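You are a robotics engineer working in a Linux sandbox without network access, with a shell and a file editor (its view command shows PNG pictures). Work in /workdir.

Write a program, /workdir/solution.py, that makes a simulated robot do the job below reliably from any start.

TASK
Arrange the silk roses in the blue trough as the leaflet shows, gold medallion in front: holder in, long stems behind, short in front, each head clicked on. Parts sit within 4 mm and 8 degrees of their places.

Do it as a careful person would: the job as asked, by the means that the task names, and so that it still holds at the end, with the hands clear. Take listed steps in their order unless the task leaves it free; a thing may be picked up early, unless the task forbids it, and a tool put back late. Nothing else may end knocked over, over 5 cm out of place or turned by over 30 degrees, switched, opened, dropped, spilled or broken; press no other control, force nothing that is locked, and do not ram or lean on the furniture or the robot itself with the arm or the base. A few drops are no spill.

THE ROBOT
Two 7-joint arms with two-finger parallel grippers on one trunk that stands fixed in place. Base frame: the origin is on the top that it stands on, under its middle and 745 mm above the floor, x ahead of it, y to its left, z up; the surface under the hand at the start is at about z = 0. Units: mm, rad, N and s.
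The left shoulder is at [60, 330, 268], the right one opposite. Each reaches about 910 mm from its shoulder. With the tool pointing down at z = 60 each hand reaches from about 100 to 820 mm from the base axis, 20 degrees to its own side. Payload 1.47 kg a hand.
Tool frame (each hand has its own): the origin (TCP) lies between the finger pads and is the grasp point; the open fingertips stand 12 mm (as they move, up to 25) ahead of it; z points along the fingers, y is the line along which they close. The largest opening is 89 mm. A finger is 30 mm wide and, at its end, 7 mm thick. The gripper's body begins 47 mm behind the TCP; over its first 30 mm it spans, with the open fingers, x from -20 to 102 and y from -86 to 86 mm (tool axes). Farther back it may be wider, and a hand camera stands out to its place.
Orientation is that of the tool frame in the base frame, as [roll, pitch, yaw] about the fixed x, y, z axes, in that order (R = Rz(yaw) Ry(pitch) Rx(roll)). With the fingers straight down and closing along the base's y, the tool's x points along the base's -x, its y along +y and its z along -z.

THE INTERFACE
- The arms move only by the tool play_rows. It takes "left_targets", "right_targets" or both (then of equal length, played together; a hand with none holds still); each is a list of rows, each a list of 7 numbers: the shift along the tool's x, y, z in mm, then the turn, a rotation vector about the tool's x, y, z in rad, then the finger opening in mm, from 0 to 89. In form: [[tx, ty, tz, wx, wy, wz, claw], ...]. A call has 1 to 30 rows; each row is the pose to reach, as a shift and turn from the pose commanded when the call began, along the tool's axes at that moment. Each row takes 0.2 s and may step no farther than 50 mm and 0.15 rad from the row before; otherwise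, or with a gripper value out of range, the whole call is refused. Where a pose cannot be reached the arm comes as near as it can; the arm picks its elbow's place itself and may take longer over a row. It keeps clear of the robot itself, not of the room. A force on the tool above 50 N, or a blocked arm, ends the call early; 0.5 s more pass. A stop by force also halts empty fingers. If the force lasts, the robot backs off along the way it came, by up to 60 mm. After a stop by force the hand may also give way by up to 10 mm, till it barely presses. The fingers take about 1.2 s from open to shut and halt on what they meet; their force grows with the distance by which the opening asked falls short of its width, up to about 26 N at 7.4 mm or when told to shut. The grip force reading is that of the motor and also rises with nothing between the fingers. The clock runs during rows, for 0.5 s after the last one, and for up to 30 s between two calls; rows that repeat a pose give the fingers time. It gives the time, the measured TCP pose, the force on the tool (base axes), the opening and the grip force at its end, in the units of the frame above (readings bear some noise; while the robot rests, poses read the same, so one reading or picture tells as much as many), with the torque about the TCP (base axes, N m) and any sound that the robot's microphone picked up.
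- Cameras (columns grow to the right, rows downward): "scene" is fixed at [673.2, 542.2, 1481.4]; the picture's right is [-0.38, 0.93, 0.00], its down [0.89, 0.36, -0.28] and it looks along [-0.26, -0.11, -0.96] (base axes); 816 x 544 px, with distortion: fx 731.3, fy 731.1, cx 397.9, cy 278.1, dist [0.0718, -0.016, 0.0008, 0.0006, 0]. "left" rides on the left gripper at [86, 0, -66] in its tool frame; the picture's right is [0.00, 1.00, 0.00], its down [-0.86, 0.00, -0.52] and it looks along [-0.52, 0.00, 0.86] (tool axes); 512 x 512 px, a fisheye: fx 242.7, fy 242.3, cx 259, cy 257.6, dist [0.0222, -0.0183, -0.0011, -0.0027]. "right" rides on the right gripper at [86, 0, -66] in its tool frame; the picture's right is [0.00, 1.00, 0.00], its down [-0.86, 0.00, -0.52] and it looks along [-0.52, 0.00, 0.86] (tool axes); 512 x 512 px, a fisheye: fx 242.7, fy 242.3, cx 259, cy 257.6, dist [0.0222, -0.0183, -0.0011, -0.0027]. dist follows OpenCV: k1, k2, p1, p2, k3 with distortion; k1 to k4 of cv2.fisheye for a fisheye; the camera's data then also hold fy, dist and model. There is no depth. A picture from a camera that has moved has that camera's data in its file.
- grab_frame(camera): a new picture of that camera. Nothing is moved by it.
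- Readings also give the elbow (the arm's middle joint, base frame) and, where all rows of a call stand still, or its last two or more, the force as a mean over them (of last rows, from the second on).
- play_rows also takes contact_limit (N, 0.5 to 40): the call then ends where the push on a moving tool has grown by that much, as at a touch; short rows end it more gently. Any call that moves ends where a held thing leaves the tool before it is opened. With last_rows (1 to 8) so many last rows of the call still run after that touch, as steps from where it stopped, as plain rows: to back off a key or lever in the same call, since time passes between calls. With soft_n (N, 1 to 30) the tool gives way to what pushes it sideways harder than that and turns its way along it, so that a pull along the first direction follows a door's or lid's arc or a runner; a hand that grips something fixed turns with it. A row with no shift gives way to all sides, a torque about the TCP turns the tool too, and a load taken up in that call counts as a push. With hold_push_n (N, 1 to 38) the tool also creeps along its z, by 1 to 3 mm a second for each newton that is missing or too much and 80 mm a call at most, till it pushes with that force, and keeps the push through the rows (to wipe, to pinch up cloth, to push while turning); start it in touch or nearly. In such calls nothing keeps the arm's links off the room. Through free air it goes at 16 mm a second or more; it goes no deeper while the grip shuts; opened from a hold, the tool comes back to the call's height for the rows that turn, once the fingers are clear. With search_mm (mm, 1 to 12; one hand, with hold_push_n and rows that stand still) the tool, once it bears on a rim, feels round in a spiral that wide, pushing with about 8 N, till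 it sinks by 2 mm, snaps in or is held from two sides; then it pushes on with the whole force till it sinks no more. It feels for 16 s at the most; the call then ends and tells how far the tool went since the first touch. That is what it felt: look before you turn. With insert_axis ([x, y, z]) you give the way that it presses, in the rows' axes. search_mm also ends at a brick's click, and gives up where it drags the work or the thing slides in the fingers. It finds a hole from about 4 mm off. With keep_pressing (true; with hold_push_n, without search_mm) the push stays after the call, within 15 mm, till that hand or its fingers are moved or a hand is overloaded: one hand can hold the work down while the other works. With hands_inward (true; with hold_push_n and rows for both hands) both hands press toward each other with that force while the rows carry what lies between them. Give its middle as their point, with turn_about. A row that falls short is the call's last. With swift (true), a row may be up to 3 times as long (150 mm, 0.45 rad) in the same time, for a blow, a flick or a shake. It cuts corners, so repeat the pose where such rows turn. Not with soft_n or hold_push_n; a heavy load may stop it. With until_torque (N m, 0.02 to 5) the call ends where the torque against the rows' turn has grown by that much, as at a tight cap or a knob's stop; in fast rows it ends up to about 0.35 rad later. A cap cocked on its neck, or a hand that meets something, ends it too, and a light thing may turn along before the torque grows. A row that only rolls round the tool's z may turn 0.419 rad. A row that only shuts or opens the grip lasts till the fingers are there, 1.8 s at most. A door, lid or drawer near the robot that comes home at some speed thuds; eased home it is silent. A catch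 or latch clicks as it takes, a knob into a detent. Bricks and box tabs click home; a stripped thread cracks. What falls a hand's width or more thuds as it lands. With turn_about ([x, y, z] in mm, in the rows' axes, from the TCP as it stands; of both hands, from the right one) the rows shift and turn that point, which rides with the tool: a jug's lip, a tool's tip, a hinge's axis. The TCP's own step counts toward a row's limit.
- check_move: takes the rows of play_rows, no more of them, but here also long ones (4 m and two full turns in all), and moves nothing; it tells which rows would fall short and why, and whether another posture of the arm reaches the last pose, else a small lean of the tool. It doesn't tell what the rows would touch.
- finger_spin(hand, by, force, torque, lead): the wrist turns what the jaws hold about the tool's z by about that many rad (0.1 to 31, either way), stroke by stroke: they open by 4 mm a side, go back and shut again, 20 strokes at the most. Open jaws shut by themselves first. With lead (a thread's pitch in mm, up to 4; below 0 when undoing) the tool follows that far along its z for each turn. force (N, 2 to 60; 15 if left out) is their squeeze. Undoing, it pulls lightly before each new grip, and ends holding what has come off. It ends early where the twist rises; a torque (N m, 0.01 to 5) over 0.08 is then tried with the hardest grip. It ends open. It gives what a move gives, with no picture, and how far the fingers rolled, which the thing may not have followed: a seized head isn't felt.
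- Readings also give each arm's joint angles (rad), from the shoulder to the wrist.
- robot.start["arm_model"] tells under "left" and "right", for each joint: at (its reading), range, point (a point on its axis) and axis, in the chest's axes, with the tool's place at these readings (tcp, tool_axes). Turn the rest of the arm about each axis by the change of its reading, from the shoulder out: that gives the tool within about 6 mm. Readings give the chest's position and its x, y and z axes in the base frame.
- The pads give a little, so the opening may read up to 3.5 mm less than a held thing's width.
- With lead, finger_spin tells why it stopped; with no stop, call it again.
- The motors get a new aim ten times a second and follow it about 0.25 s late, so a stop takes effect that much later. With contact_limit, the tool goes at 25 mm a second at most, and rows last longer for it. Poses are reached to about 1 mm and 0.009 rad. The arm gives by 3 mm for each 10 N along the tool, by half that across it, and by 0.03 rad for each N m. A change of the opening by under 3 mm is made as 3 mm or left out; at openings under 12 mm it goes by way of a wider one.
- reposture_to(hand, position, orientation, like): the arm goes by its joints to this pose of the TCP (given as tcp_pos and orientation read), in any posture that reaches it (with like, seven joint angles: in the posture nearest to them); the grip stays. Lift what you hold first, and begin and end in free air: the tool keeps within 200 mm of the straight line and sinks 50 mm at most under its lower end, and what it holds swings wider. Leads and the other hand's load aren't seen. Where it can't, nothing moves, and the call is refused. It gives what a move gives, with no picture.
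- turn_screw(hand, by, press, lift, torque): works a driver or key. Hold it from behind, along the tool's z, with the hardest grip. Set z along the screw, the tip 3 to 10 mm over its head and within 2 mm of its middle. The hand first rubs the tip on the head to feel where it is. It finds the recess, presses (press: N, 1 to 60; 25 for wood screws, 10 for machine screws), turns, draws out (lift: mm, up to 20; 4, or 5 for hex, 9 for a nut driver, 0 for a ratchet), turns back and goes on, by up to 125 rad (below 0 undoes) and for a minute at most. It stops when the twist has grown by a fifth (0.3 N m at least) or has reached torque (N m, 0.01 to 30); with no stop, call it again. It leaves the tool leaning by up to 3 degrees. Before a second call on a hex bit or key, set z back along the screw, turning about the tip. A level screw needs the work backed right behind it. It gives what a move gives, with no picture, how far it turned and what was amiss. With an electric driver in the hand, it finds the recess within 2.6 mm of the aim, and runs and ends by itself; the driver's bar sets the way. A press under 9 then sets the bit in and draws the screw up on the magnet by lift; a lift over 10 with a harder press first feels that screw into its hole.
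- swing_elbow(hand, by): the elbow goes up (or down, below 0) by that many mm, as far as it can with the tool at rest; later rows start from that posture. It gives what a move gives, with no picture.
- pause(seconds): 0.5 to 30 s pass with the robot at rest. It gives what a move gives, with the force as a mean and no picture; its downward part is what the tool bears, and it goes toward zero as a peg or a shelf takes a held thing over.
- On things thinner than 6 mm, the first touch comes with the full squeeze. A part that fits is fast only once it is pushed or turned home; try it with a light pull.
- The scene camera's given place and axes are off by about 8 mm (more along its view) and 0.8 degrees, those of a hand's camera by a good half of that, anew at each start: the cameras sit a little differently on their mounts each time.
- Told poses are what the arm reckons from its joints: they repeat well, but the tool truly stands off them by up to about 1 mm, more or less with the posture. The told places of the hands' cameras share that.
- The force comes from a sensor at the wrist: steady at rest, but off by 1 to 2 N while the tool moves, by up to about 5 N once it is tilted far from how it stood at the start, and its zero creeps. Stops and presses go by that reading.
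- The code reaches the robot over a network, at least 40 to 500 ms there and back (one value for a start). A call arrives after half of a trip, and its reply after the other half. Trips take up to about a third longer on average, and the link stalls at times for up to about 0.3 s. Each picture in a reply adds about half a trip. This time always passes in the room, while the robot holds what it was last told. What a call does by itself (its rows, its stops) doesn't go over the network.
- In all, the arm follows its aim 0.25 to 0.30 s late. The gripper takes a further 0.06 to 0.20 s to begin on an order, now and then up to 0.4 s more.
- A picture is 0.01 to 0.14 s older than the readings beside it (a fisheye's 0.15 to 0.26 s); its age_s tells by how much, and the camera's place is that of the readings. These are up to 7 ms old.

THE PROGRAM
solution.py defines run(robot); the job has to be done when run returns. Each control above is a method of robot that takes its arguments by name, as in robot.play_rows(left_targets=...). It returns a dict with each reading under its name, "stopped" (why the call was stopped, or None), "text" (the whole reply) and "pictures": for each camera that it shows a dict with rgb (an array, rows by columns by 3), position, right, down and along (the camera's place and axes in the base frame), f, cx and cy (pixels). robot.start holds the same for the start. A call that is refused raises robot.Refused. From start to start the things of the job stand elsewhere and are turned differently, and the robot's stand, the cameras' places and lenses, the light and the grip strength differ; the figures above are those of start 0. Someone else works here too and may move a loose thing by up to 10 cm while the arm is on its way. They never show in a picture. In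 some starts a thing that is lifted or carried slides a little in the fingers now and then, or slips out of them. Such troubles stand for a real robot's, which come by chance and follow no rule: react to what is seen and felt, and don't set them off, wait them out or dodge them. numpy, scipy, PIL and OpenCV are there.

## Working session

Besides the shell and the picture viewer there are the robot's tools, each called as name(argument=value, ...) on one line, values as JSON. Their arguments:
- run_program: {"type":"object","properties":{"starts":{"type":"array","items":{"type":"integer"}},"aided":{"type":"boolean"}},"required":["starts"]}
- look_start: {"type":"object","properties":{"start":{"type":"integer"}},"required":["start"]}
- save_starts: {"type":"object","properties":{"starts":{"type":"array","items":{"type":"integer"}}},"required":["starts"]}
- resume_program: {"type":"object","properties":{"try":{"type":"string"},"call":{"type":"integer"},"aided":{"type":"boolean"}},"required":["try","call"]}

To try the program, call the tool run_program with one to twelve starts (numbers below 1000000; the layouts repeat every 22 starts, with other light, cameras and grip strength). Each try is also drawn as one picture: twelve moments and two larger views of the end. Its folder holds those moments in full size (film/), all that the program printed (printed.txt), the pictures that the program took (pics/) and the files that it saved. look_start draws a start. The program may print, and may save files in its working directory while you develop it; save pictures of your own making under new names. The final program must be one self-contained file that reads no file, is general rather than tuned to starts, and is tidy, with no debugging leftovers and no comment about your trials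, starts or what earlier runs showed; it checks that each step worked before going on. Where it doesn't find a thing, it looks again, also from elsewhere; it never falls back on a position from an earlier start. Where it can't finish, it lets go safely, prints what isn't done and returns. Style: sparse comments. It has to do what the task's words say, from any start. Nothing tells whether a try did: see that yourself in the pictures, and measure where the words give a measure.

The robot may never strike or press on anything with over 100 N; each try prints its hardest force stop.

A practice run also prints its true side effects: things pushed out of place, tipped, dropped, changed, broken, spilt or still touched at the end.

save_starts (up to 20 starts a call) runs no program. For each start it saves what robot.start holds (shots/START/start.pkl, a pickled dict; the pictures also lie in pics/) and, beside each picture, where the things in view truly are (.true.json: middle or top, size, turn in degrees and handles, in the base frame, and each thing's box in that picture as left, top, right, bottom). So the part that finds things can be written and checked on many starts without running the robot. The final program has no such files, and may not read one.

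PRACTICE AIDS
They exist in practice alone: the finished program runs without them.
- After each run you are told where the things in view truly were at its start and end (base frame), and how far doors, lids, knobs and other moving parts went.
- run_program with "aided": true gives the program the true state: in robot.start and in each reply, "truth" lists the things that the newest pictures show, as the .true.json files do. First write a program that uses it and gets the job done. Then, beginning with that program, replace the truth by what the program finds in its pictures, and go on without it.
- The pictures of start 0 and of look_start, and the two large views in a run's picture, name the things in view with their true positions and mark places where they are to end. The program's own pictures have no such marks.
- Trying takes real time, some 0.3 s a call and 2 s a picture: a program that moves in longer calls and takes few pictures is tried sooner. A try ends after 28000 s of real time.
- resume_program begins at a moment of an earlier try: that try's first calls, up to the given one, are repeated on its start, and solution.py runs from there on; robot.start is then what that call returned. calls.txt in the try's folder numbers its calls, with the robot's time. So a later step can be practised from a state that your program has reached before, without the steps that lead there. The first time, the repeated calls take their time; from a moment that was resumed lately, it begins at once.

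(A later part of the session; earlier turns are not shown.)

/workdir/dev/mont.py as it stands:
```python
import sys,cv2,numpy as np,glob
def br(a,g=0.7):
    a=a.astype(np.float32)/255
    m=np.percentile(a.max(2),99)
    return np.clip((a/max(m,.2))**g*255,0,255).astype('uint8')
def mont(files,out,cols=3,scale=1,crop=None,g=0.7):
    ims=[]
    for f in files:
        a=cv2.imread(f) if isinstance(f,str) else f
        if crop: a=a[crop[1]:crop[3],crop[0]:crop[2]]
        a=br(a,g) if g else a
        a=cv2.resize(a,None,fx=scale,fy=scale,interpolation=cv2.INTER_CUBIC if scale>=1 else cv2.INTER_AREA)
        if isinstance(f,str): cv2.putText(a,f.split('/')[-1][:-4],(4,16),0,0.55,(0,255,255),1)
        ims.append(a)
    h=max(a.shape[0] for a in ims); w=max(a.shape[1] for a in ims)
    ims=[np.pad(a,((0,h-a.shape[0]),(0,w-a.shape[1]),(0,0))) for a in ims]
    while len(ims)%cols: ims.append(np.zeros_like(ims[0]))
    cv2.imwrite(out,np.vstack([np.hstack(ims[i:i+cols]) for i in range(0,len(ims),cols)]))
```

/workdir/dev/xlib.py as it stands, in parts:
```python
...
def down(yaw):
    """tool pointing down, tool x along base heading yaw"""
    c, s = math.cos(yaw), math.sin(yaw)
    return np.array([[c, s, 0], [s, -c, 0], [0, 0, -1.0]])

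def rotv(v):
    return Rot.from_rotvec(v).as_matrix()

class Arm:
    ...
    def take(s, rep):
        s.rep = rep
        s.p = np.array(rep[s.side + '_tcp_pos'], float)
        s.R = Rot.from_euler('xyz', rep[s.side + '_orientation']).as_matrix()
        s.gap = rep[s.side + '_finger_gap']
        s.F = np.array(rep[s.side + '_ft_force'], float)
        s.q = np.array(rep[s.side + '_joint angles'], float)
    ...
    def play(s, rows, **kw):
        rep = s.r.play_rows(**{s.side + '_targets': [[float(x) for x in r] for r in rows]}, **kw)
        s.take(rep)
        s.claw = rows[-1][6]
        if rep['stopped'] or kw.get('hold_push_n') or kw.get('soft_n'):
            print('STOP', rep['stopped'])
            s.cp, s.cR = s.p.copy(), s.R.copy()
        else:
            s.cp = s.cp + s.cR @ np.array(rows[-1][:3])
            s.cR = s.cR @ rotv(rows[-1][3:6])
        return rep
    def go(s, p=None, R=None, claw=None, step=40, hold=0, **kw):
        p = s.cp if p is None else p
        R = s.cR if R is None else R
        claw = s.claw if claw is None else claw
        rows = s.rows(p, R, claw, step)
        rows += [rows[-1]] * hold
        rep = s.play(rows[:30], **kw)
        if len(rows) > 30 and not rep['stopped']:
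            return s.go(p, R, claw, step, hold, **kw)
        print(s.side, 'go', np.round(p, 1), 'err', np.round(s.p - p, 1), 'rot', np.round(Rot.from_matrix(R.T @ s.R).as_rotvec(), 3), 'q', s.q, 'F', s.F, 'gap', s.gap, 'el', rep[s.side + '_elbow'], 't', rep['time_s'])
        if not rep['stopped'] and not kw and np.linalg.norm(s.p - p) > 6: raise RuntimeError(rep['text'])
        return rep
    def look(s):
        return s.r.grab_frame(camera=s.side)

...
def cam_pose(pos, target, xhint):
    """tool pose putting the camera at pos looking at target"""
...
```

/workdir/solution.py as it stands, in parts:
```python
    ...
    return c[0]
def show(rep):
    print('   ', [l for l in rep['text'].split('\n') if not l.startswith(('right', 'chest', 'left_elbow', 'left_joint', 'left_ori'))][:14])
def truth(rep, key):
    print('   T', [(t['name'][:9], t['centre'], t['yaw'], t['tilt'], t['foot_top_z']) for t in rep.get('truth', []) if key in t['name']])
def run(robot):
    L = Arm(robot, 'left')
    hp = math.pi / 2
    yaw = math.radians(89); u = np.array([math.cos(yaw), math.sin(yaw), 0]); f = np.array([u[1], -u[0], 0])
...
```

View /workdir/v/a.png

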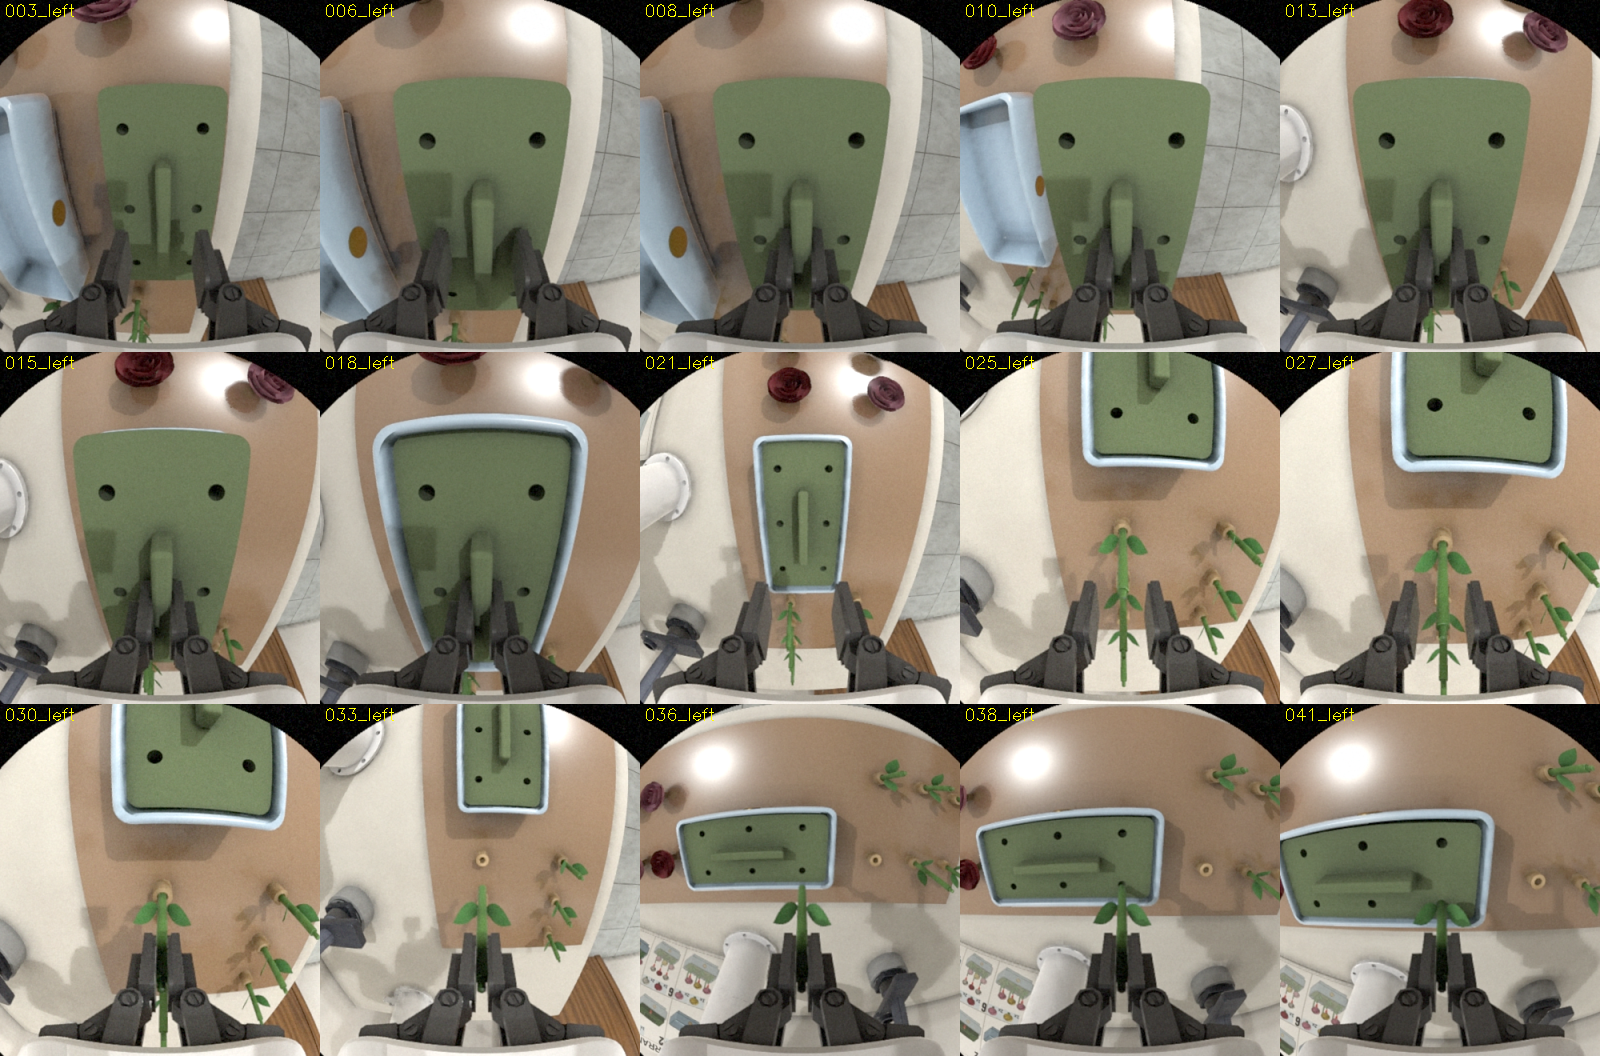

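```bash
cd /workdir && python3 - <<'EOF'
s=open('dev/xlib.py').read()
i=s.index("        print(s.side, 'go'"); j=s.index("\n",i)
s=s[:i]+"        if kw: print(s.side, 'go', np.round(p, 1), 'at', s.p, 'F', s.F, 'gap', s.gap)"+s[j:]
s=s.replace("print('STOP', rep['stopped'])","print('STOP', (rep['stopped'] or '')[:60])")
s+='''
def show(rep):
    print('   ', [l[:200] for l in rep['text'].split('\\n') if not l.startswith(('right', 'chest', 'left_elbow', 'left_joint', 'left_ori', 'left joints','left_moment','left_ft','stopped in'))][:14])
def truth(rep, key):
    print('   T', [(t['name'][:9], t['centre'], t['yaw'], t['tilt'], t['foot_top_z']) for t in rep.get('truth', []) if key in t['name'] and t['centre'][2] > 75])
'''
open('dev/xlib.py','w').write(s)
EOF
cat > dev/e3.py <<'EOF'
def run(robot):
    L = Arm(robot, 'left'); Rr = Arm(robot, 'right')
    hp = math.pi / 2
    yaw = math.radians(89); u = np.array([math.cos(yaw), math.sin(yaw), 0]); f = np.array([u[1], -u[0], 0])
    Z = np.array([0, 0, 1.])
    H = np.array([451.3, 269.8, 0]); T = H - 145 * f
    B = T - 28 * f - 66 * u
    show(L.play([[0,0,0,0,0,0,0]]*8, hold_push_n=20)); truth(L.look(), 'long')
    L.go(L.cp + 4 * Z)
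    show(L.go(L.cp + 10 * Z, step=3, contact_limit=8)); truth(L.look(), 'long')
    show(L.go(L.cp - 20 * Z, step=3, contact_limit=5))
    L.go(claw=30, hold=1)
    L.go(B + 250 * Z); truth(L.look(), 'long')
    K = np.array([413, 446, 0.])
    L.go(K + 250 * Z, down(yaw), claw=75)
    L.go(K + 110 * Z); L.look()
    L.go(K + 62 * Z, step=10, contact_limit=4); L.look()
    show(L.go(claw=0, hold=2)); L.look()
    show(L.go(K + 90 * Z, step=5, contact_limit=20))
    L.go(K + 300 * Z, step=20); truth(L.look(), 'pink')
    L.go([400, 120, 380], step=20)
    p, R = cam_pose(np.array([400, -10, 355.]), [400, 120, 355], [0, 0, -1])
    Rr.go([400, -150, 330], down(-hp)); Rr.go(p, R); Rr.look()
    L.go(R=down(0)); Rr.look(); L.go(R=down(yaw))
    Rr.go([400, -150, 330], down(-hp))
    L.go(B + 280 * Z, step=20); truth(L.look(), 'pink')
    L.go(B + 220 * Z, step=20); truth(L.look(), 'pink')
    show(L.go(B + 190 * Z, step=3, contact_limit=3)); truth(L.look(), 'pink')
    for n in (5, 10, 15, 20, 25):
        show(L.play([[0,0,0,0,0,0,0]]*8, hold_push_n=n))
    truth(L.look(), 'pink')
    L.go(L.cp + 4 * Z)
    L.go(claw=70, hold=1)
    L.go(B + 280 * Z); truth(L.look(), 'rose')
EOF
cat dev/xlib.py dev/e3.py > solution.py
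```

```text
(no output)
```

resume_program(try="runs/005_start3", call=34, aided=true)

```text
start 3: the program crashed; ended at 84 s after 22 calls; force stops 0; side effects: rose head3 is still touched; picture: runs/006_start3/film.png
truly, at the start (base frame, mm): blue flower trough middle [307.0, 272.0, 47.0], turned 89.0 degrees; green stem holder middle [452.0, 270.0, 43.0], turned 89.0 degrees; long rose stem middle [278.0, -58.0, 73.0], turned 179.0 degrees; long rose stem middle [279.0, 17.0, 73.0], turned 179.0 degrees; long rose stem middle [280.0, 92.0, 73.0], turned 179.0 degrees; short rose stem middle [408.0, -59.0, 56.0], turned 179.0 degrees; short rose stem middle [409.0, 16.0, 56.0], turned 179.0 degrees; short rose stem middle [410.0, 91.0, 56.0], turned 179.0 degrees; white silk rose middle [414.0, 528.0, 42.0], turned 89.0 degrees; red silk rose middle [293.0, 447.0, 42.0], turned 89.0 degrees; white silk rose middle [295.0, 611.0, 42.0], turned 89.0 degrees; pink silk rose middle [413.0, 446.0, 42.0], turned 89.0 degrees; yellow silk rose middle [415.0, 610.0, 42.0], turned 89.0 degrees; pink silk rose middle [294.0, 529.0, 42.0], turned 89.0 degrees; brown work board middle [352.0, 271.0, 16.0], turned 89.0 degrees; rose leaflet middle [11.0, 619.0, 133.0], turned 72.0 degrees
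truly, at the end (base frame, mm): blue flower trough middle [307.0, 272.0, 47.0], turned 89.0 degrees; green stem holder middle [305.0, 273.0, 70.0], turned 89.0 degrees; long rose stem middle [278.0, -58.0, 73.0], turned 179.0 degrees; long rose stem middle [279.0, 17.0, 73.0], turned 179.0 degrees; long rose stem middle [276.0, 207.0, 108.0], turned 90.0 degrees; short rose stem middle [408.0, -59.0, 56.0], turned 179.0 degrees; short rose stem middle [409.0, 16.0, 56.0], turned 179.0 degrees; short rose stem middle [410.0, 91.0, 56.0], turned 179.0 degrees; white silk rose middle [414.0, 528.0, 42.0], turned 89.0 degrees; red silk rose middle [293.0, 447.0, 42.0], turned 89.0 degrees; white silk rose middle [295.0, 611.0, 42.0], turned 89.0 degrees; pink silk rose middle [400.0, 120.0, 359.0], turned 90.0 degrees; yellow silk rose middle [415.0, 610.0, 42.0], turned 89.0 degrees; pink silk rose middle [294.0, 529.0, 42.0], turned 89.0 degrees; brown work board middle [352.0, 271.0, 16.0], turned 89.0 degrees
, 'left_finger_gap: 8.0', 'left_gripper_force: 28.0']
   T [('long rose', [277.0, 207.0, 111.0], 90.0, 1, [47.0, 175.0])]
STOP stopped in row 3 (left hand): the force on the tool changed 
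left go [280.  205.  157.7] at [277.7 206.9 164.3] F [0.8 0.1 0.9] gap 8.0
    ['time_s: 54.4', 'left_tcp_pos: [277.7, 206.9, 164.3]', 'left_finger_gap: 8.0', 'left_gripper_force: 27.6']
   T [('long rose', [276.0, 207.0, 108.0], 90.0, 0, [44.0, 172.0])]
left go [413. 446.  62.] at [412.5 445.4  61. ] F [0.3 0.2 0.2] gap 74.8
    ['time_s: 68.7', 'left_tcp_pos: [412.3, 445.4, 62.2]', 'left_mean force: [0.06, 0.44, 0.35]', 'left_finger_gap: 48.3', 'left_gripper_force: 27.7']
left go [413. 446.  90.] at [412.6 445.6  89.6] F [ 0.   0.2 -0.2] gap 48.3
    ['time_s: 71.1', 'left_tcp_pos: [412.6, 445.6, 89.6]', 'left_finger_gap: 48.3', 'left_gripper_force: 27.5']
   T [('pink silk', [414.0, 445.0, 279.0], 90.0, 1, [258.0, 300.0])]
Traceback (most recent call last):
  File "solution.py", line 97, in run
    Rr.go([400, -150, 330], down(-hp)); Rr.go(p, R); Rr.look()
                                        ~~~~~^^^^^^
  File "solution.py", line 53, in go
    if not rep['stopped'] and not kw and np.linalg.norm(s.p - p) > 6: raise RuntimeError(rep['text'])
                                                                      ^^^^^^^^^^^^^^^^^^^^^^^^^^^^^^^
RuntimeError: time_s: 83.8
left_tcp_pos: [399.9, 119.8, 379.2]
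left_orientation: [-3.136, -0.004, 1.548]
left_ft_force: [0.2, 0.4, -0.1]
left_moment: [-0.06, 0.01, 0.0]
left_finger_gap: 48.3
left_gripper_force: 27.7
left_joint angles: [-0.056, -0.288, 0.504, 1.862, 0.136, 1.541, 1.974]
left_elbow: [22.0, 302.1, 562.2]
right_tcp_pos: [400.0, -143.3, 329.4]
right_orientation: [-3.06, 0.002, -1.525]
right_ft_force: [-0.2, 0.0, 0.1]
right_moment: [0.0, -0.03, 0.0]
right_finger_gap: 88.8
right_gripper_force: 0.2
right_joint angles: [2.976, -1.778, -0.419, 1.955, -1.421, 2.716, -3.06]
right_elbow: [356.0, -358.2, 254.0]
right hand out of reach, approached as far as the arm can: row 1 (row 1: joint 7 at its end (1 is at the shoulder); short by 3.0 mm and 0.035 rad)
right joints allow a turn about the tool's z of: [6.283, 0.0]
chest position: [0.1, -0.1, 268.0]
chest axes: [[1.0, 0.0, 0.0], [0.0, 1.0, 0.0], [0.0, 0.0, 1.0]]
```

```bash
cd /workdir; head -8 runs/006_start3/printed.txt | cut -c1-500; cat runs/006_start3/calls.txt | tail -24 | tr '\n' ';'; cat > dev/e4.py <<'EOF'
def run(robot):
    L = Arm(robot, 'left'); Rr = Arm(robot, 'right'); L.claw = 0
    hp = math.pi / 2
    yaw = math.radians(89); u = np.array([math.cos(yaw), math.sin(yaw), 0]); f = np.array([u[1], -u[0], 0])
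    Z = np.array([0, 0, 1.])
    B = np.array([276.3, 207, 0])
    p, R = cam_pose(np.array([400, -10, 355.]), [400, 120, 355], [0, 0, -1])
    Rr.go([500, -300, 330], down(1)); Rr.go([500, -300, 330], down(-1));
    Rr.go([400, -150, 330], down(-hp)); Rr.go(p, R); Rr.look()
    L.go(R=down(0)); Rr.look(); L.go(R=down(yaw))
    Rr.go([400, -150, 330], down(-hp))
    L.go(B + 280 * Z, step=20); truth(L.look(), 'pink')
    L.go(B + 220 * Z, step=20); truth(L.look(), 'pink')
    show(L.go(B + 190 * Z, step=3, contact_limit=3)); truth(L.look(), 'pink')
    for n in (5, 10, 15, 20, 25):
        show(L.play([[0,0,0,0,0,0,0]]*8, hold_push_n=n))
    truth(L.look(), 'pink')
    L.go(L.cp + 4 * Z, hold=1, contact_limit=30)
    L.go(claw=70, hold=1, contact_limit=30)
    L.go(B + 280 * Z, contact_limit=30); truth(L.look(), 'rose')
EOF
cat dev/xlib.py dev/e4.py > solution.py
```

```text
STOP 
    ['time_s: 49.7', 'left_tcp_pos: [280.0, 205.0, 163.7]', 'left_mean force: [-1.89, 2.76, 17.64]', 'left_finger_gap: 8.0', 'left_gripper_force: 28.3']
   T [('long rose', [279.0, 206.0, 108.0], 90.0, 3, [43.0, 172.0])]
left go [280.  205.  177.7] at [277.3 207.  167.2] F [ 1.1  0.1 -0.3] gap 8.0
    ['time_s: 52.6', 'left_tcp_pos: [277.3, 207.0, 167.2]', 'left_finger_gap: 8.0', 'left_gripper_force: 28.0']
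   T [('long rose', [277.0, 207.0, 111.0], 90.0, 1, [47.0, 175.0])]
STOP stopped in row 3 (left hand): the force on the tool changed 
left go [280.  205.  157.7] at [277.7 206.9 164.3] F [0.8 0.1 0.9] gap 8.0
33 46.8 s play_rows;34 47.1 s grab_frame;35 49.7 s play_rows;36 49.9 s grab_frame;37 51.1 s play_rows;38 52.6 s play_rows;39 52.9 s grab_frame;40 54.4 s play_rows;41 56.2 s play_rows;42 57.6 s play_rows;43 57.9 s grab_frame;44 61.3 s play_rows;45 62.9 s play_rows;46 63.1 s grab_frame;47 65.9 s play_rows;48 66.3 s grab_frame;49 68.7 s play_rows;50 68.9 s grab_frame;51 71.1 s play_rows;52 74.3 s play_rows;53 74.6 s grab_frame;54 79.7 s play_rows;55 82.8 s play_rows;56 83.8 s play_rows;
```

resume_program(try="runs/006_start3", call=54, aided=true)

```text
start 3: the program crashed; ended at 95 s after 4 calls; force stops 0; side effects: rose head3 is still touched; picture: runs/007_start3/film.png
truly, at the start (base frame, mm): blue flower trough middle [307.0, 272.0, 47.0], turned 89.0 degrees; green stem holder middle [452.0, 270.0, 43.0], turned 89.0 degrees; long rose stem middle [278.0, -58.0, 73.0], turned 179.0 degrees; long rose stem middle [279.0, 17.0, 73.0], turned 179.0 degrees; long rose stem middle [280.0, 92.0, 73.0], turned 179.0 degrees; short rose stem middle [408.0, -59.0, 56.0], turned 179.0 degrees; short rose stem middle [409.0, 16.0, 56.0], turned 179.0 degrees; short rose stem middle [410.0, 91.0, 56.0], turned 179.0 degrees; white silk rose middle [414.0, 528.0, 42.0], turned 89.0 degrees; red silk rose middle [293.0, 447.0, 42.0], turned 89.0 degrees; white silk rose middle [295.0, 611.0, 42.0], turned 89.0 degrees; pink silk rose middle [413.0, 446.0, 42.0], turned 89.0 degrees; yellow silk rose middle [415.0, 610.0, 42.0], turned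 89.0 degrees; pink silk rose middle [294.0, 529.0, 42.0], turned 89.0 degrees; brown work board middle [352.0, 271.0, 16.0], turned 89.0 degrees; rose leaflet middle [11.0, 619.0, 133.0], turned 72.0 degrees
truly, at the end (base frame, mm): blue flower trough middle [307.0, 272.0, 47.0], turned 89.0 degrees; green stem holder middle [305.0, 273.0, 70.0], turned 89.0 degrees; long rose stem middle [278.0, -58.0, 73.0], turned 179.0 degrees; long rose stem middle [279.0, 17.0, 73.0], turned 179.0 degrees; long rose stem middle [276.0, 207.0, 108.0], turned 90.0 degrees; short rose stem middle [408.0, -59.0, 56.0], turned 179.0 degrees; short rose stem middle [409.0, 16.0, 56.0], turned 179.0 degrees; short rose stem middle [410.0, 91.0, 56.0], turned 179.0 degrees; white silk rose middle [414.0, 528.0, 42.0], turned 89.0 degrees; red silk rose middle [293.0, 447.0, 42.0], turned 89.0 degrees; white silk rose middle [295.0, 611.0, 42.0], turned 89.0 degrees; pink silk rose middle [400.0, 120.0, 359.0], turned 90.0 degrees; yellow silk rose middle [415.0, 610.0, 42.0], turned 89.0 degrees; pink silk rose middle [294.0, 529.0, 42.0], turned 89.0 degrees; brown work board middle [352.0, 271.0, 16.0], turned 89.0 degrees
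Traceback (most recent call last):
  File "solution.py", line 83, in run
    Rr.go([400, -150, 330], down(-hp)); Rr.go(p, R); Rr.look()
                                        ~~~~~^^^^^^
  File "solution.py", line 53, in go
    if not rep['stopped'] and not kw and np.linalg.norm(s.p - p) > 6: raise RuntimeError(rep['text'])
                                                                      ^^^^^^^^^^^^^^^^^^^^^^^^^^^^^^^
RuntimeError: time_s: 94.5
left_tcp_pos: [399.9, 120.1, 379.3]
left_orientation: [-3.136, -0.003, 1.548]
left_ft_force: [0.1, 0.6, -0.3]
left_moment: [-0.08, -0.01, 0.0]
left_finger_gap: 48.3
left_gripper_force: 27.2
left_joint angles: [-0.056, -0.29, 0.504, 1.862, 0.136, 1.541, 1.974]
left_elbow: [21.9, 301.9, 561.8]
right_tcp_pos: [399.4, 27.3, 319.2]
right_orientation: [-1.171, -0.798, -1.024]
right_ft_force: [0.4, -0.6, -0.7]
right_moment: [0.05, -0.08, 0.1]
right_finger_gap: 88.8
right_gripper_force: 0.0
right_joint angles: [-1.213, -1.145, 1.81, 2.66, 0.267, -1.651, 1.824]
right_elbow: [12.9, -56.9, 378.3]
right hand out of reach, approached as far as the arm can: row 18 (row 18: the arm would meet the robot's body; short by 11.0 mm and 0.14 rad)
right joints allow a turn about the tool's z of: [1.222, 0.0]
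chest position: [0.1, -0.1, 268.0]
chest axes: [[1.0, 0.0, 0.0], [0.0, 1.0, 0.0], [0.0, 0.0, 1.0]]
```

```bash
cd /workdir; cat runs/007_start3/printed.txt | cut -c1-420 | head -14; python3 -c "
import sys; sys.path.insert(0,'dev')
from mont import *
f=sorted(glob.glob('runs/006_start3/pics/*left.png'))[-4:]+sorted(glob.glob('runs/007_start3/pics/*t.png'))
f=[x for x in f if '000' not in x]
print(f)
mont(f,'v/a.png',4,1.1,crop=(96,100,416,420))
"
```

```text
Traceback (most recent call last):
  File "solution.py", line 83, in run
    Rr.go([400, -150, 330], down(-hp)); Rr.go(p, R); Rr.look()
                                        ~~~~~^^^^^^
  File "solution.py", line 53, in go
    if not rep['stopped'] and not kw and np.linalg.norm(s.p - p) > 6: raise RuntimeError(rep['text'])
                                                                      ^^^^^^^^^^^^^^^^^^^^^^^^^^^^^^^
RuntimeError: time_s: 94.5
left_tcp_pos: [399.9, 120.1, 379.3]
left_orientation: [-3.136, -0.003, 1.548]
['runs/006_start3/pics/056_left.png', 'runs/006_start3/pics/059_left.png', 'runs/006_start3/pics/062_left.png', 'runs/006_start3/pics/066_left.png']
```

View /workdir/v/a.png

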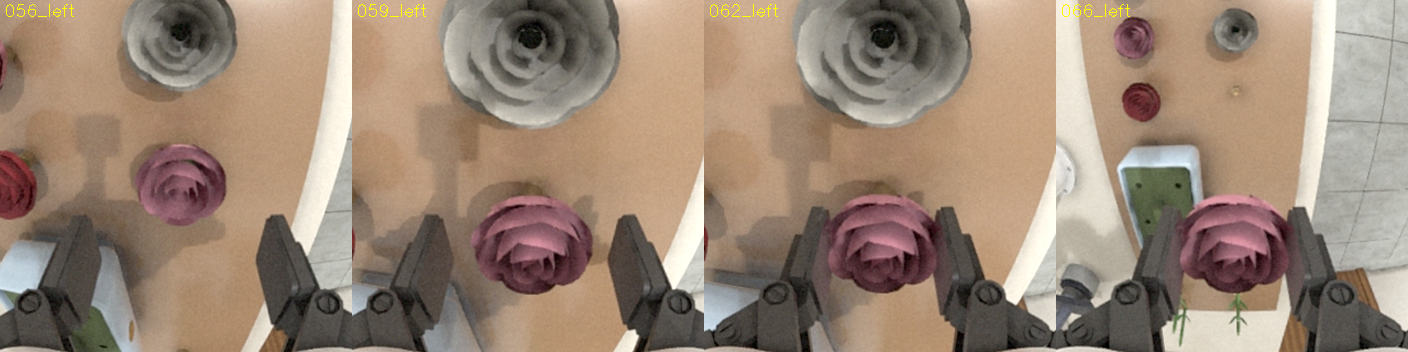

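```bash
cd /workdir; python3 - <<'EOF'
s=open('dev/e4.py').read()
i=s.index("    Rr.go([500"); j=s.index("    L.go(B + 280 * Z, step=20)")
s=s[:i]+'''    Rr.take(robot.reposture_to(hand='right', position=[400, -130, 330], orientation=list(Rot.from_matrix(R).as_euler('xyz')))); Rr.cp, Rr.cR = Rr.p, Rr.R
    print(Rr.q)
    Rr.go(p, R); Rr.look()
    L.go(R=down(0)); Rr.look(); L.go(R=down(yaw))
    Rr.go([400, -130, 330])
'''+s[j:]
open('dev/e4.py','w').write(s)
EOF
cat dev/xlib.py dev/e4.py > solution.py
```

```text
(no output)
```

resume_program(try="runs/006_start3", call=54, aided=true)

```text
start 3: the program crashed; ended at 80 s after 1 calls; force stops 0; side effects: rose head3 is still touched; picture: runs/008_start3/film.png
truly, at the start (base frame, mm): blue flower trough middle [307.0, 272.0, 47.0], turned 89.0 degrees; green stem holder middle [452.0, 270.0, 43.0], turned 89.0 degrees; long rose stem middle [278.0, -58.0, 73.0], turned 179.0 degrees; long rose stem middle [279.0, 17.0, 73.0], turned 179.0 degrees; long rose stem middle [280.0, 92.0, 73.0], turned 179.0 degrees; short rose stem middle [408.0, -59.0, 56.0], turned 179.0 degrees; short rose stem middle [409.0, 16.0, 56.0], turned 179.0 degrees; short rose stem middle [410.0, 91.0, 56.0], turned 179.0 degrees; white silk rose middle [414.0, 528.0, 42.0], turned 89.0 degrees; red silk rose middle [293.0, 447.0, 42.0], turned 89.0 degrees; white silk rose middle [295.0, 611.0, 42.0], turned 89.0 degrees; pink silk rose middle [413.0, 446.0, 42.0], turned 89.0 degrees; yellow silk rose middle [415.0, 610.0, 42.0], turned 89.0 degrees; pink silk rose middle [294.0, 529.0, 42.0], turned 89.0 degrees; brown work board middle [352.0, 271.0, 16.0], turned 89.0 degrees; rose leaflet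 middle [11.0, 619.0, 133.0], turned 72.0 degrees
truly, at the end (base frame, mm): blue flower trough middle [307.0, 272.0, 47.0], turned 89.0 degrees; green stem holder middle [305.0, 273.0, 70.0], turned 89.0 degrees; long rose stem middle [278.0, -58.0, 73.0], turned 179.0 degrees; long rose stem middle [279.0, 17.0, 73.0], turned 179.0 degrees; long rose stem middle [276.0, 207.0, 108.0], turned 90.0 degrees; short rose stem middle [408.0, -59.0, 56.0], turned 179.0 degrees; short rose stem middle [409.0, 16.0, 56.0], turned 179.0 degrees; short rose stem middle [410.0, 91.0, 56.0], turned 179.0 degrees; white silk rose middle [414.0, 528.0, 42.0], turned 89.0 degrees; red silk rose middle [293.0, 447.0, 42.0], turned 89.0 degrees; white silk rose middle [295.0, 611.0, 42.0], turned 89.0 degrees; pink silk rose middle [400.0, 120.0, 359.0], turned 90.0 degrees; yellow silk rose middle [415.0, 610.0, 42.0], turned 89.0 degrees; pink silk rose middle [294.0, 529.0, 42.0], turned 89.0 degrees; brown work board middle [352.0, 271.0, 16.0], turned 89.0 degrees
Traceback (most recent call last):
  File "solution.py", line 82, in run
    Rr.take(robot.reposture_to(hand='right', position=[400, -130, 330], orientation=list(Rot.from_matrix(R).as_euler('xyz')))); Rr.cp, Rr.cR = Rr.p, Rr.R
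            ~~~~~~~~~~~~~~~~~~^^^^^^^^^^^^^^^^^^^^^^^^^^^^^^^^^^^^^^^^^^^^^^^^^^^^^^^^^^^^^^^^^^^^^^^^^^^^^^^^^^^^^^^^^^^^^^^
Refused: it found no way there; nothing moved
```

```bash
cd /workdir; cat runs/008_start3/printed.txt | cut -c1-420 | head -18; python3 -c "
import sys; sys.path.insert(0,'dev')
from mont import *
f=sorted(glob.glob('runs/008_start3/pics/*t.png'))
f=[x for x in f if '000' not in x]
print(f)
mont(f,'v/a.png',4,1.1,crop=(96,100,416,420))
"
```

```text
Traceback (most recent call last):
  File "solution.py", line 82, in run
    Rr.take(robot.reposture_to(hand='right', position=[400, -130, 330], orientation=list(Rot.from_matrix(R).as_euler('xyz')))); Rr.cp, Rr.cR = Rr.p, Rr.R
            ~~~~~~~~~~~~~~~~~~^^^^^^^^^^^^^^^^^^^^^^^^^^^^^^^^^^^^^^^^^^^^^^^^^^^^^^^^^^^^^^^^^^^^^^^^^^^^^^^^^^^^^^^^^^^^^^^
Refused: it found no way there; nothing moved
[]Traceback (most recent call last):
  File "<string>", line 7, in <module>
    mont(f,'v/a.png',4,1.1,crop=(96,100,416,420))
    ~~~~^^^^^^^^^^^^^^^^^^^^^^^^^^^^^^^^^^^^^^^^^
  File "/workdir/dev/mont.py", line 15, in mont
    h=max(a.shape[0] for a in ims); w=max(a.shape[1] for a in ims)
ValueError: max() iterable argument is empty
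```

View /workdir/v/a.png

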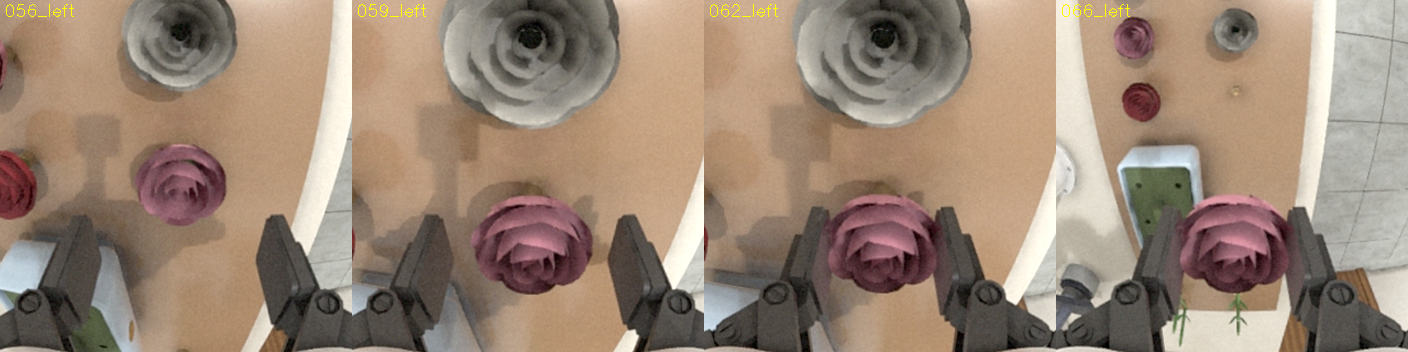

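```bash
cd /workdir; python3 - <<'EOF'
s=open('dev/e4.py').read()
i=s.index("    Rr.take("); j=s.index("    L.go(B + 280 * Z, step=20)")
s=s[:i]+'''    Rr.go([550, -300, 330], down(1)); Rr.go([550, -300, 330], down(-1))
    R = rotv([0.62, 0, 0]) @ down(-hp)
    Rr.go([400, -20, 330], down(-hp)); print(Rr.q)
    Rr.go([400, 20, 325], R); print(Rr.q); Rr.look()
    L.go([400, 85, 360]); Rr.look()
    L.go([400, 130, 360]); 
    Rr.go([400, -130, 330], down(-hp))
'''+s[j:]
open('dev/e4.py','w').write(s)
EOF
cat dev/xlib.py dev/e4.py > solution.py
```

```text
(no output)
```

resume_program(try="runs/006_start3", call=54, aided=true)

```text
start 3: the program ran to its end; ended at 126 s after 25 calls; force stops 0; side effects: none; picture: runs/009_start3/film.png
truly, at the start (base frame, mm): blue flower trough middle [307.0, 272.0, 47.0], turned 89.0 degrees; green stem holder middle [452.0, 270.0, 43.0], turned 89.0 degrees; long rose stem middle [278.0, -58.0, 73.0], turned 179.0 degrees; long rose stem middle [279.0, 17.0, 73.0], turned 179.0 degrees; long rose stem middle [280.0, 92.0, 73.0], turned 179.0 degrees; short rose stem middle [408.0, -59.0, 56.0], turned 179.0 degrees; short rose stem middle [409.0, 16.0, 56.0], turned 179.0 degrees; short rose stem middle [410.0, 91.0, 56.0], turned 179.0 degrees; white silk rose middle [414.0, 528.0, 42.0], turned 89.0 degrees; red silk rose middle [293.0, 447.0, 42.0], turned 89.0 degrees; white silk rose middle [295.0, 611.0, 42.0], turned 89.0 degrees; pink silk rose middle [413.0, 446.0, 42.0], turned 89.0 degrees; yellow silk rose middle [415.0, 610.0, 42.0], turned 89.0 degrees; pink silk rose middle [294.0, 529.0, 42.0], turned 89.0 degrees; brown work board middle [352.0, 271.0, 16.0], turned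 89.0 degrees; rose leaflet middle [11.0, 619.0, 133.0], turned 72.0 degrees
truly, at the end (base frame, mm): blue flower trough middle [307.0, 272.0, 47.0], turned 89.0 degrees; green stem holder middle [306.0, 273.0, 70.0], turned 89.0 degrees; long rose stem middle [278.0, -58.0, 73.0], turned 179.0 degrees; long rose stem middle [279.0, 17.0, 73.0], turned 179.0 degrees; long rose stem middle [276.0, 207.0, 108.0], turned 90.0 degrees; short rose stem middle [408.0, -59.0, 56.0], turned 179.0 degrees; short rose stem middle [409.0, 16.0, 56.0], turned 179.0 degrees; short rose stem middle [410.0, 91.0, 56.0], turned 179.0 degrees; white silk rose middle [414.0, 528.0, 42.0], turned 89.0 degrees; red silk rose middle [293.0, 447.0, 42.0], turned 89.0 degrees; white silk rose middle [295.0, 611.0, 42.0], turned 89.0 degrees; pink silk rose middle [276.0, 207.0, 185.0], turned 90.0 degrees; yellow silk rose middle [415.0, 610.0, 42.0], turned 89.0 degrees; pink silk rose middle [294.0, 529.0, 42.0], turned 89.0 degrees; brown work board middle [352.0, 271.0, 16.0], turned 89.0 degrees
[ 2.286  0.483 -1.848  1.799  0.463  1.494  1.936]
[ 2.613  0.461 -2.203  2.142  1.03   1.211  1.613]
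   T [('pink silk', [276.0, 206.0, 259.0], 90.0, 1, [238.0, 280.0])]
   T [('pink silk', [276.0, 207.0, 199.0], 90.0, 1, [178.0, 220.0])]
STOP stopped in row 7 (left hand): the force on the tool changed 
left go [276.3 207.  190. ] at [276.6 206.  205.2] F [0.2 0.4 0.6] gap 48.3
    ['time_s: 104.5', 'left_tcp_pos: [276.6, 206.0, 205.2]', 'left_finger_gap: 48.3', 'left_gripper_force: 27.2']
   T [('pink silk', [277.0, 206.0, 185.0], 90.0, 1, [164.0, 206.0])]
STOP 
    ['time_s: 107.4', 'left_tcp_pos: [276.9, 206.0, 204.9]', 'left_mean force: [0.05, 0.51, 4.74]', 'left_finger_gap: 48.3', 'left_gripper_force: 27.2']
STOP 
    ['time_s: 109.8', 'left_tcp_pos: [278.1, 205.6, 204.6]', 'left_mean force: [0.06, 0.61, 9.36]', 'left_finger_gap: 48.3', 'left_gripper_force: 27.6']
STOP 
    ['time_s: 112.2', 'left_tcp_pos: [279.0, 204.6, 204.5]', 'left_mean force: [-0.17, 0.72, 14.5]', 'left_finger_gap: 48.3', 'left_gripper_force: 27.7']
STOP 
    ['time_s: 114.5', 'left_tcp_pos: [279.7, 203.8, 204.4]', 'left_mean force: [-0.21, 0.58, 19.07]', 'left_finger_gap: 48.3', 'left_gripper_force: 27.8']
STOP 
    ['time_s: 117.0', 'left_tcp_pos: [280.8, 203.6, 204.2]', 'left_mean force: [-0.27, 0.3, 24.3]', 'left_finger_gap: 48.3', 'left_gripper_force: 27.5']
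   T [('pink silk', [281.0, 204.0, 184.0], 89.0, 2, [162.0, 205.0])]
left go [280.8 203.6 208.2] at [278.9 204.3 204.4] F [ 0.5  0.3 17.5] gap 48.3
left go [280.8 203.6 208.2] at [278.7 204.3 204.4] F [ 0.2  0.6 -0.1] gap 69.9
left go [276.3 207.  280. ] at [272.7 208.  265.8] F [ 0.1  0.4 -0.3] gap 69.9
   T [('long rose', [276.0, 207.0, 108.0], 90.0, 0, [44.0, 172.0]), ('pink silk', [276.0, 207.0, 185.0], 90.0, 0, [164.0, 205.0])]
```

```bash
cd /workdir; cat runs/009_start3/printed.txt | cut -c1-420 | head -14; python3 -c "
import sys; sys.path.insert(0,'dev')
from mont import *
f=sorted(glob.glob('runs/009_start3/pics/*t.png'))
f=[x for x in f if '000' not in x]
print(f)
mont(f,'v/a.png',4,1.1,crop=(96,100,416,420))
"
```

```text
[ 2.286  0.483 -1.848  1.799  0.463  1.494  1.936]
[ 2.613  0.461 -2.203  2.142  1.03   1.211  1.613]
   T [('pink silk', [276.0, 206.0, 259.0], 90.0, 1, [238.0, 280.0])]
   T [('pink silk', [276.0, 207.0, 199.0], 90.0, 1, [178.0, 220.0])]
STOP stopped in row 7 (left hand): the force on the tool changed 
left go [276.3 207.  190. ] at [276.6 206.  205.2] F [0.2 0.4 0.6] gap 48.3
    ['time_s: 104.5', 'left_tcp_pos: [276.6, 206.0, 205.2]', 'left_finger_gap: 48.3', 'left_gripper_force: 27.2']
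   T [('pink silk', [277.0, 206.0, 185.0], 90.0, 1, [164.0, 206.0])]
STOP 
    ['time_s: 107.4', 'left_tcp_pos: [276.9, 206.0, 204.9]', 'left_mean force: [0.05, 0.51, 4.74]', 'left_finger_gap: 48.3', 'left_gripper_force: 27.2']
STOP 
    ['time_s: 109.8', 'left_tcp_pos: [278.1, 205.6, 204.6]', 'left_mean force: [0.06, 0.61, 9.36]', 'left_finger_gap: 48.3', 'left_gripper_force: 27.6']
STOP 
    ['time_s: 112.2', 'left_tcp_pos: [279.0, 204.6, 204.5]', 'left_mean force: [-0.17, 0.72, 14.5]', 'left_finger_gap: 48.3', 'left_gripper_force: 27.7']
['runs/009_start3/pics/077_right.png', 'runs/009_start3/pics/080_right.png', 'runs/009_start3/pics/085_left.png', 'runs/009_start3/pics/087_left.png', 'runs/009_start3/pics/089_left.png', 'runs/009_start3/pics/097_left.png', 'runs/009_start3/pics/102_left.png']
```

```bash
cd /workdir; python3 -c "
import sys; sys.path.insert(0,'dev')
from mont import *
P='runs/009_start3/pics/'
mont([P+x for x in ['077_right.png','080_right.png','085_left.png','087_left.png','089_left.png','102_left.png']],'v/a.png',3,2.2,crop=(156,160,366,370))
"; grep -i -n "sound\|click" runs/009_start3/printed.txt runs/009_start3/calls.txt | head
```

```text
(no output)
```

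View /workdir/v/a.png

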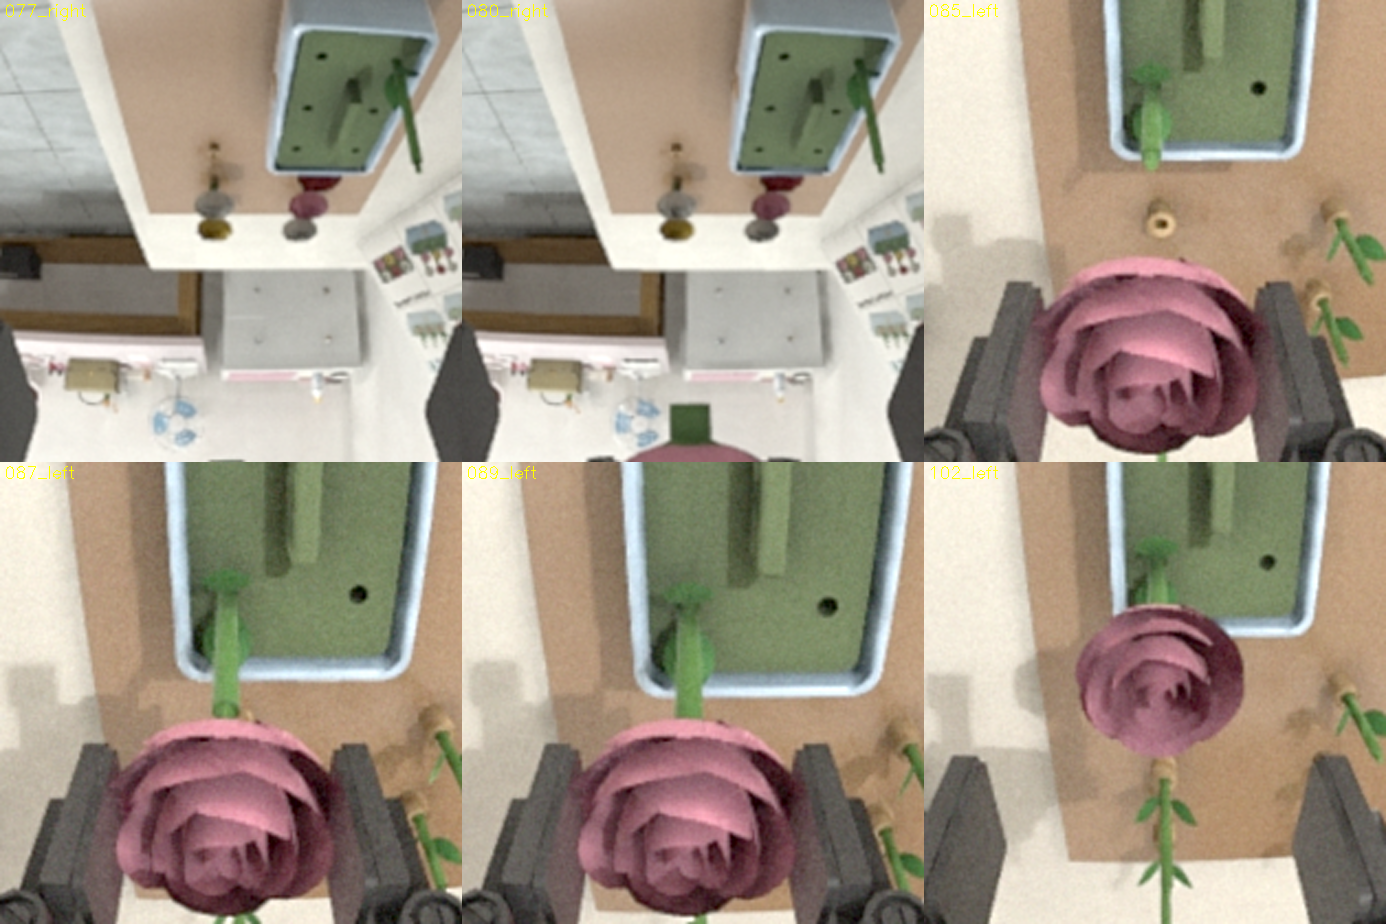

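```bash
cd /workdir; tail -22 runs/009_start3/calls.txt | tr '\n' ';'; cat > dev/e5.py <<'EOF'
def run(robot):
    L = Arm(robot, 'left'); L.claw = 0
    Z = np.array([0, 0, 1.])
    def extra(rep):
        print('   X', [l[:300] for l in rep['text'].split('\n') if not l.startswith(('right_', 'left_', 'chest', 'time', 'left joints', 'right joints'))], [k for k in rep if not k.startswith(('right_', 'left_', 'chest'))])
    p0 = L.cp.copy()
    for n in (1, 3, 6, 10, 15, 20, 30):
        extra(L.go(p0 - 32 * Z, step=3, contact_limit=n))
        p = L.cp.copy()
        extra(L.go(p0, step=5, contact_limit=30)); truth(L.look(), 'rose')
EOF
cat dev/xlib.py dev/e5.py > solution.py
```

```text
58 91.7 s play_rows;59 92.0 s grab_frame;60 93.3 s play_rows;61 93.6 s grab_frame;62 95.1 s play_rows;63 97.0 s play_rows;64 99.7 s play_rows;65 100.0 s grab_frame;66 101.7 s play_rows;67 102.0 s grab_frame;68 104.5 s play_rows;69 104.8 s grab_frame;70 107.4 s play_rows;71 109.8 s play_rows;72 112.2 s play_rows;73 114.5 s play_rows;74 117.0 s play_rows;75 117.3 s grab_frame;76 118.6 s play_rows;77 120.7 s play_rows;78 125.1 s play_rows;79 125.5 s grab_frame;
```

resume_program(try="runs/009_start3", call=67, aided=true)

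```text
start 3: the program ran to its end; ended at 134 s after 21 calls; force stops 0; side effects: rose head3 is still touched; picture: runs/010_start3/film.png
truly, at the start (base frame, mm): blue flower trough middle [307.0, 272.0, 47.0], turned 89.0 degrees; green stem holder middle [452.0, 270.0, 43.0], turned 89.0 degrees; long rose stem middle [278.0, -58.0, 73.0], turned 179.0 degrees; long rose stem middle [279.0, 17.0, 73.0], turned 179.0 degrees; long rose stem middle [280.0, 92.0, 73.0], turned 179.0 degrees; short rose stem middle [408.0, -59.0, 56.0], turned 179.0 degrees; short rose stem middle [409.0, 16.0, 56.0], turned 179.0 degrees; short rose stem middle [410.0, 91.0, 56.0], turned 179.0 degrees; white silk rose middle [414.0, 528.0, 42.0], turned 89.0 degrees; red silk rose middle [293.0, 447.0, 42.0], turned 89.0 degrees; white silk rose middle [295.0, 611.0, 42.0], turned 89.0 degrees; pink silk rose middle [413.0, 446.0, 42.0], turned 89.0 degrees; yellow silk rose middle [415.0, 610.0, 42.0], turned 89.0 degrees; pink silk rose middle [294.0, 529.0, 42.0], turned 89.0 degrees; brown work board middle [352.0, 271.0, 16.0], turned 89.0 degrees; rose leaflet middle [11.0, 619.0, 133.0], turned 72.0 degrees
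truly, at the end (base frame, mm): blue flower trough middle [307.0, 272.0, 47.0], turned 89.0 degrees; green stem holder middle [306.0, 272.0, 70.0], turned 89.0 degrees; long rose stem middle [278.0, -58.0, 73.0], turned 179.0 degrees; long rose stem middle [279.0, 17.0, 73.0], turned 179.0 degrees; long rose stem middle [278.0, 206.0, 108.0], turned 91.0 degrees; short rose stem middle [408.0, -59.0, 56.0], turned 179.0 degrees; short rose stem middle [409.0, 16.0, 56.0], turned 179.0 degrees; short rose stem middle [410.0, 91.0, 56.0], turned 179.0 degrees; white silk rose middle [414.0, 528.0, 42.0], turned 89.0 degrees; red silk rose middle [293.0, 447.0, 42.0], turned 89.0 degrees; white silk rose middle [295.0, 611.0, 42.0], turned 89.0 degrees; pink silk rose middle [277.0, 207.0, 197.0], turned 89.0 degrees; yellow silk rose middle [415.0, 610.0, 42.0], turned 89.0 degrees; pink silk rose middle [294.0, 529.0, 42.0], turned 89.0 degrees; brown work board middle [352.0, 271.0, 16.0], turned 89.0 degrees
left joints allow a turn about the tool's z of", 'truth', 'pictures']
   T [('long rose', [276.0, 207.0, 108.0], 90.0, 0, [44.0, 172.0]), ('pink silk', [275.0, 208.0, 198.0], 90.0, 2, [177.0, 219.0])]
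STOP stopped in row 9 (left hand): the force on the tool changed 
left go [276.  206.6 187.2] at [275.4 207.1 204.9] F [0.2 0.4 1.7] gap 48.3
   X ["stopped in row 9 (left hand): the force on the tool changed by as much as was asked; the commanded pose now lies on the row's line, as far along as the tool got"] ['stopped', 'text', 'time_s', "left joints allow a turn about the tool's z of", 'stopped in row 9 (left hand)', 'truth', 'pictures']
left go [276.  206.6 219.2] at [275.  207.  218.9] F [ 0.2  0.5 -0.4] gap 48.3
   X [] ['stopped', 'text', 'time_s', "left joints allow a turn about the tool's z of", 'truth', 'pictures']
   T [('long rose', [276.0, 207.0, 108.0], 90.0, 0, [44.0, 172.0]), ('pink silk', [275.0, 207.0, 198.0], 90.0, 2, [177.0, 220.0])]
STOP stopped in row 10 (left hand): the force on the tool changed
left go [276.  206.6 187.2] at [278.4 205.3 205. ] F [0.  0.6 2. ] gap 48.3
   X ["stopped in row 10 (left hand): the force on the tool changed by as much as was asked; the commanded pose now lies on the row's line, as far along as the tool got"] ['stopped', 'text', 'time_s', "left joints allow a turn about the tool's z of", 'stopped in row 10 (left hand)', 'truth', 'pictures']
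left go [276.  206.6 219.2] at [275.7 207.1 218.1] F [ 0.1  0.4 -0.4] gap 48.3
   X [] ['stopped', 'text', 'time_s', "left joints allow a turn about the tool's z of", 'truth', 'pictures']
   T [('long rose', [276.0, 207.0, 108.0], 90.0, 0, [44.0, 172.0]), ('pink silk', [276.0, 207.0, 198.0], 89.0, 2, [176.0, 219.0])]
STOP stopped in row 11 (left hand): the force on the tool changed
left go [276.  206.6 187.2] at [280.3 203.7 205.2] F [-0.2  0.4  2.7] gap 48.3
   X ["stopped in row 11 (left hand): the force on the tool changed by as much as was asked; the commanded pose now lies on the row's line, as far along as the tool got"] ['stopped', 'text', 'time_s', "left joints allow a turn about the tool's z of", 'stopped in row 11 (left hand)', 'truth', 'pictures']
left go [276.  206.6 219.2] at [275.8 206.9 217.6] F [ 0.2  0.3 -0.4] gap 48.3
   X [] ['stopped', 'text', 'time_s', "left joints allow a turn about the tool's z of", 'truth', 'pictures']
   T [('long rose', [278.0, 206.0, 108.0], 91.0, 2, [44.0, 173.0]), ('pink silk', [277.0, 207.0, 197.0], 89.0, 3, [175.0, 219.0])]
```

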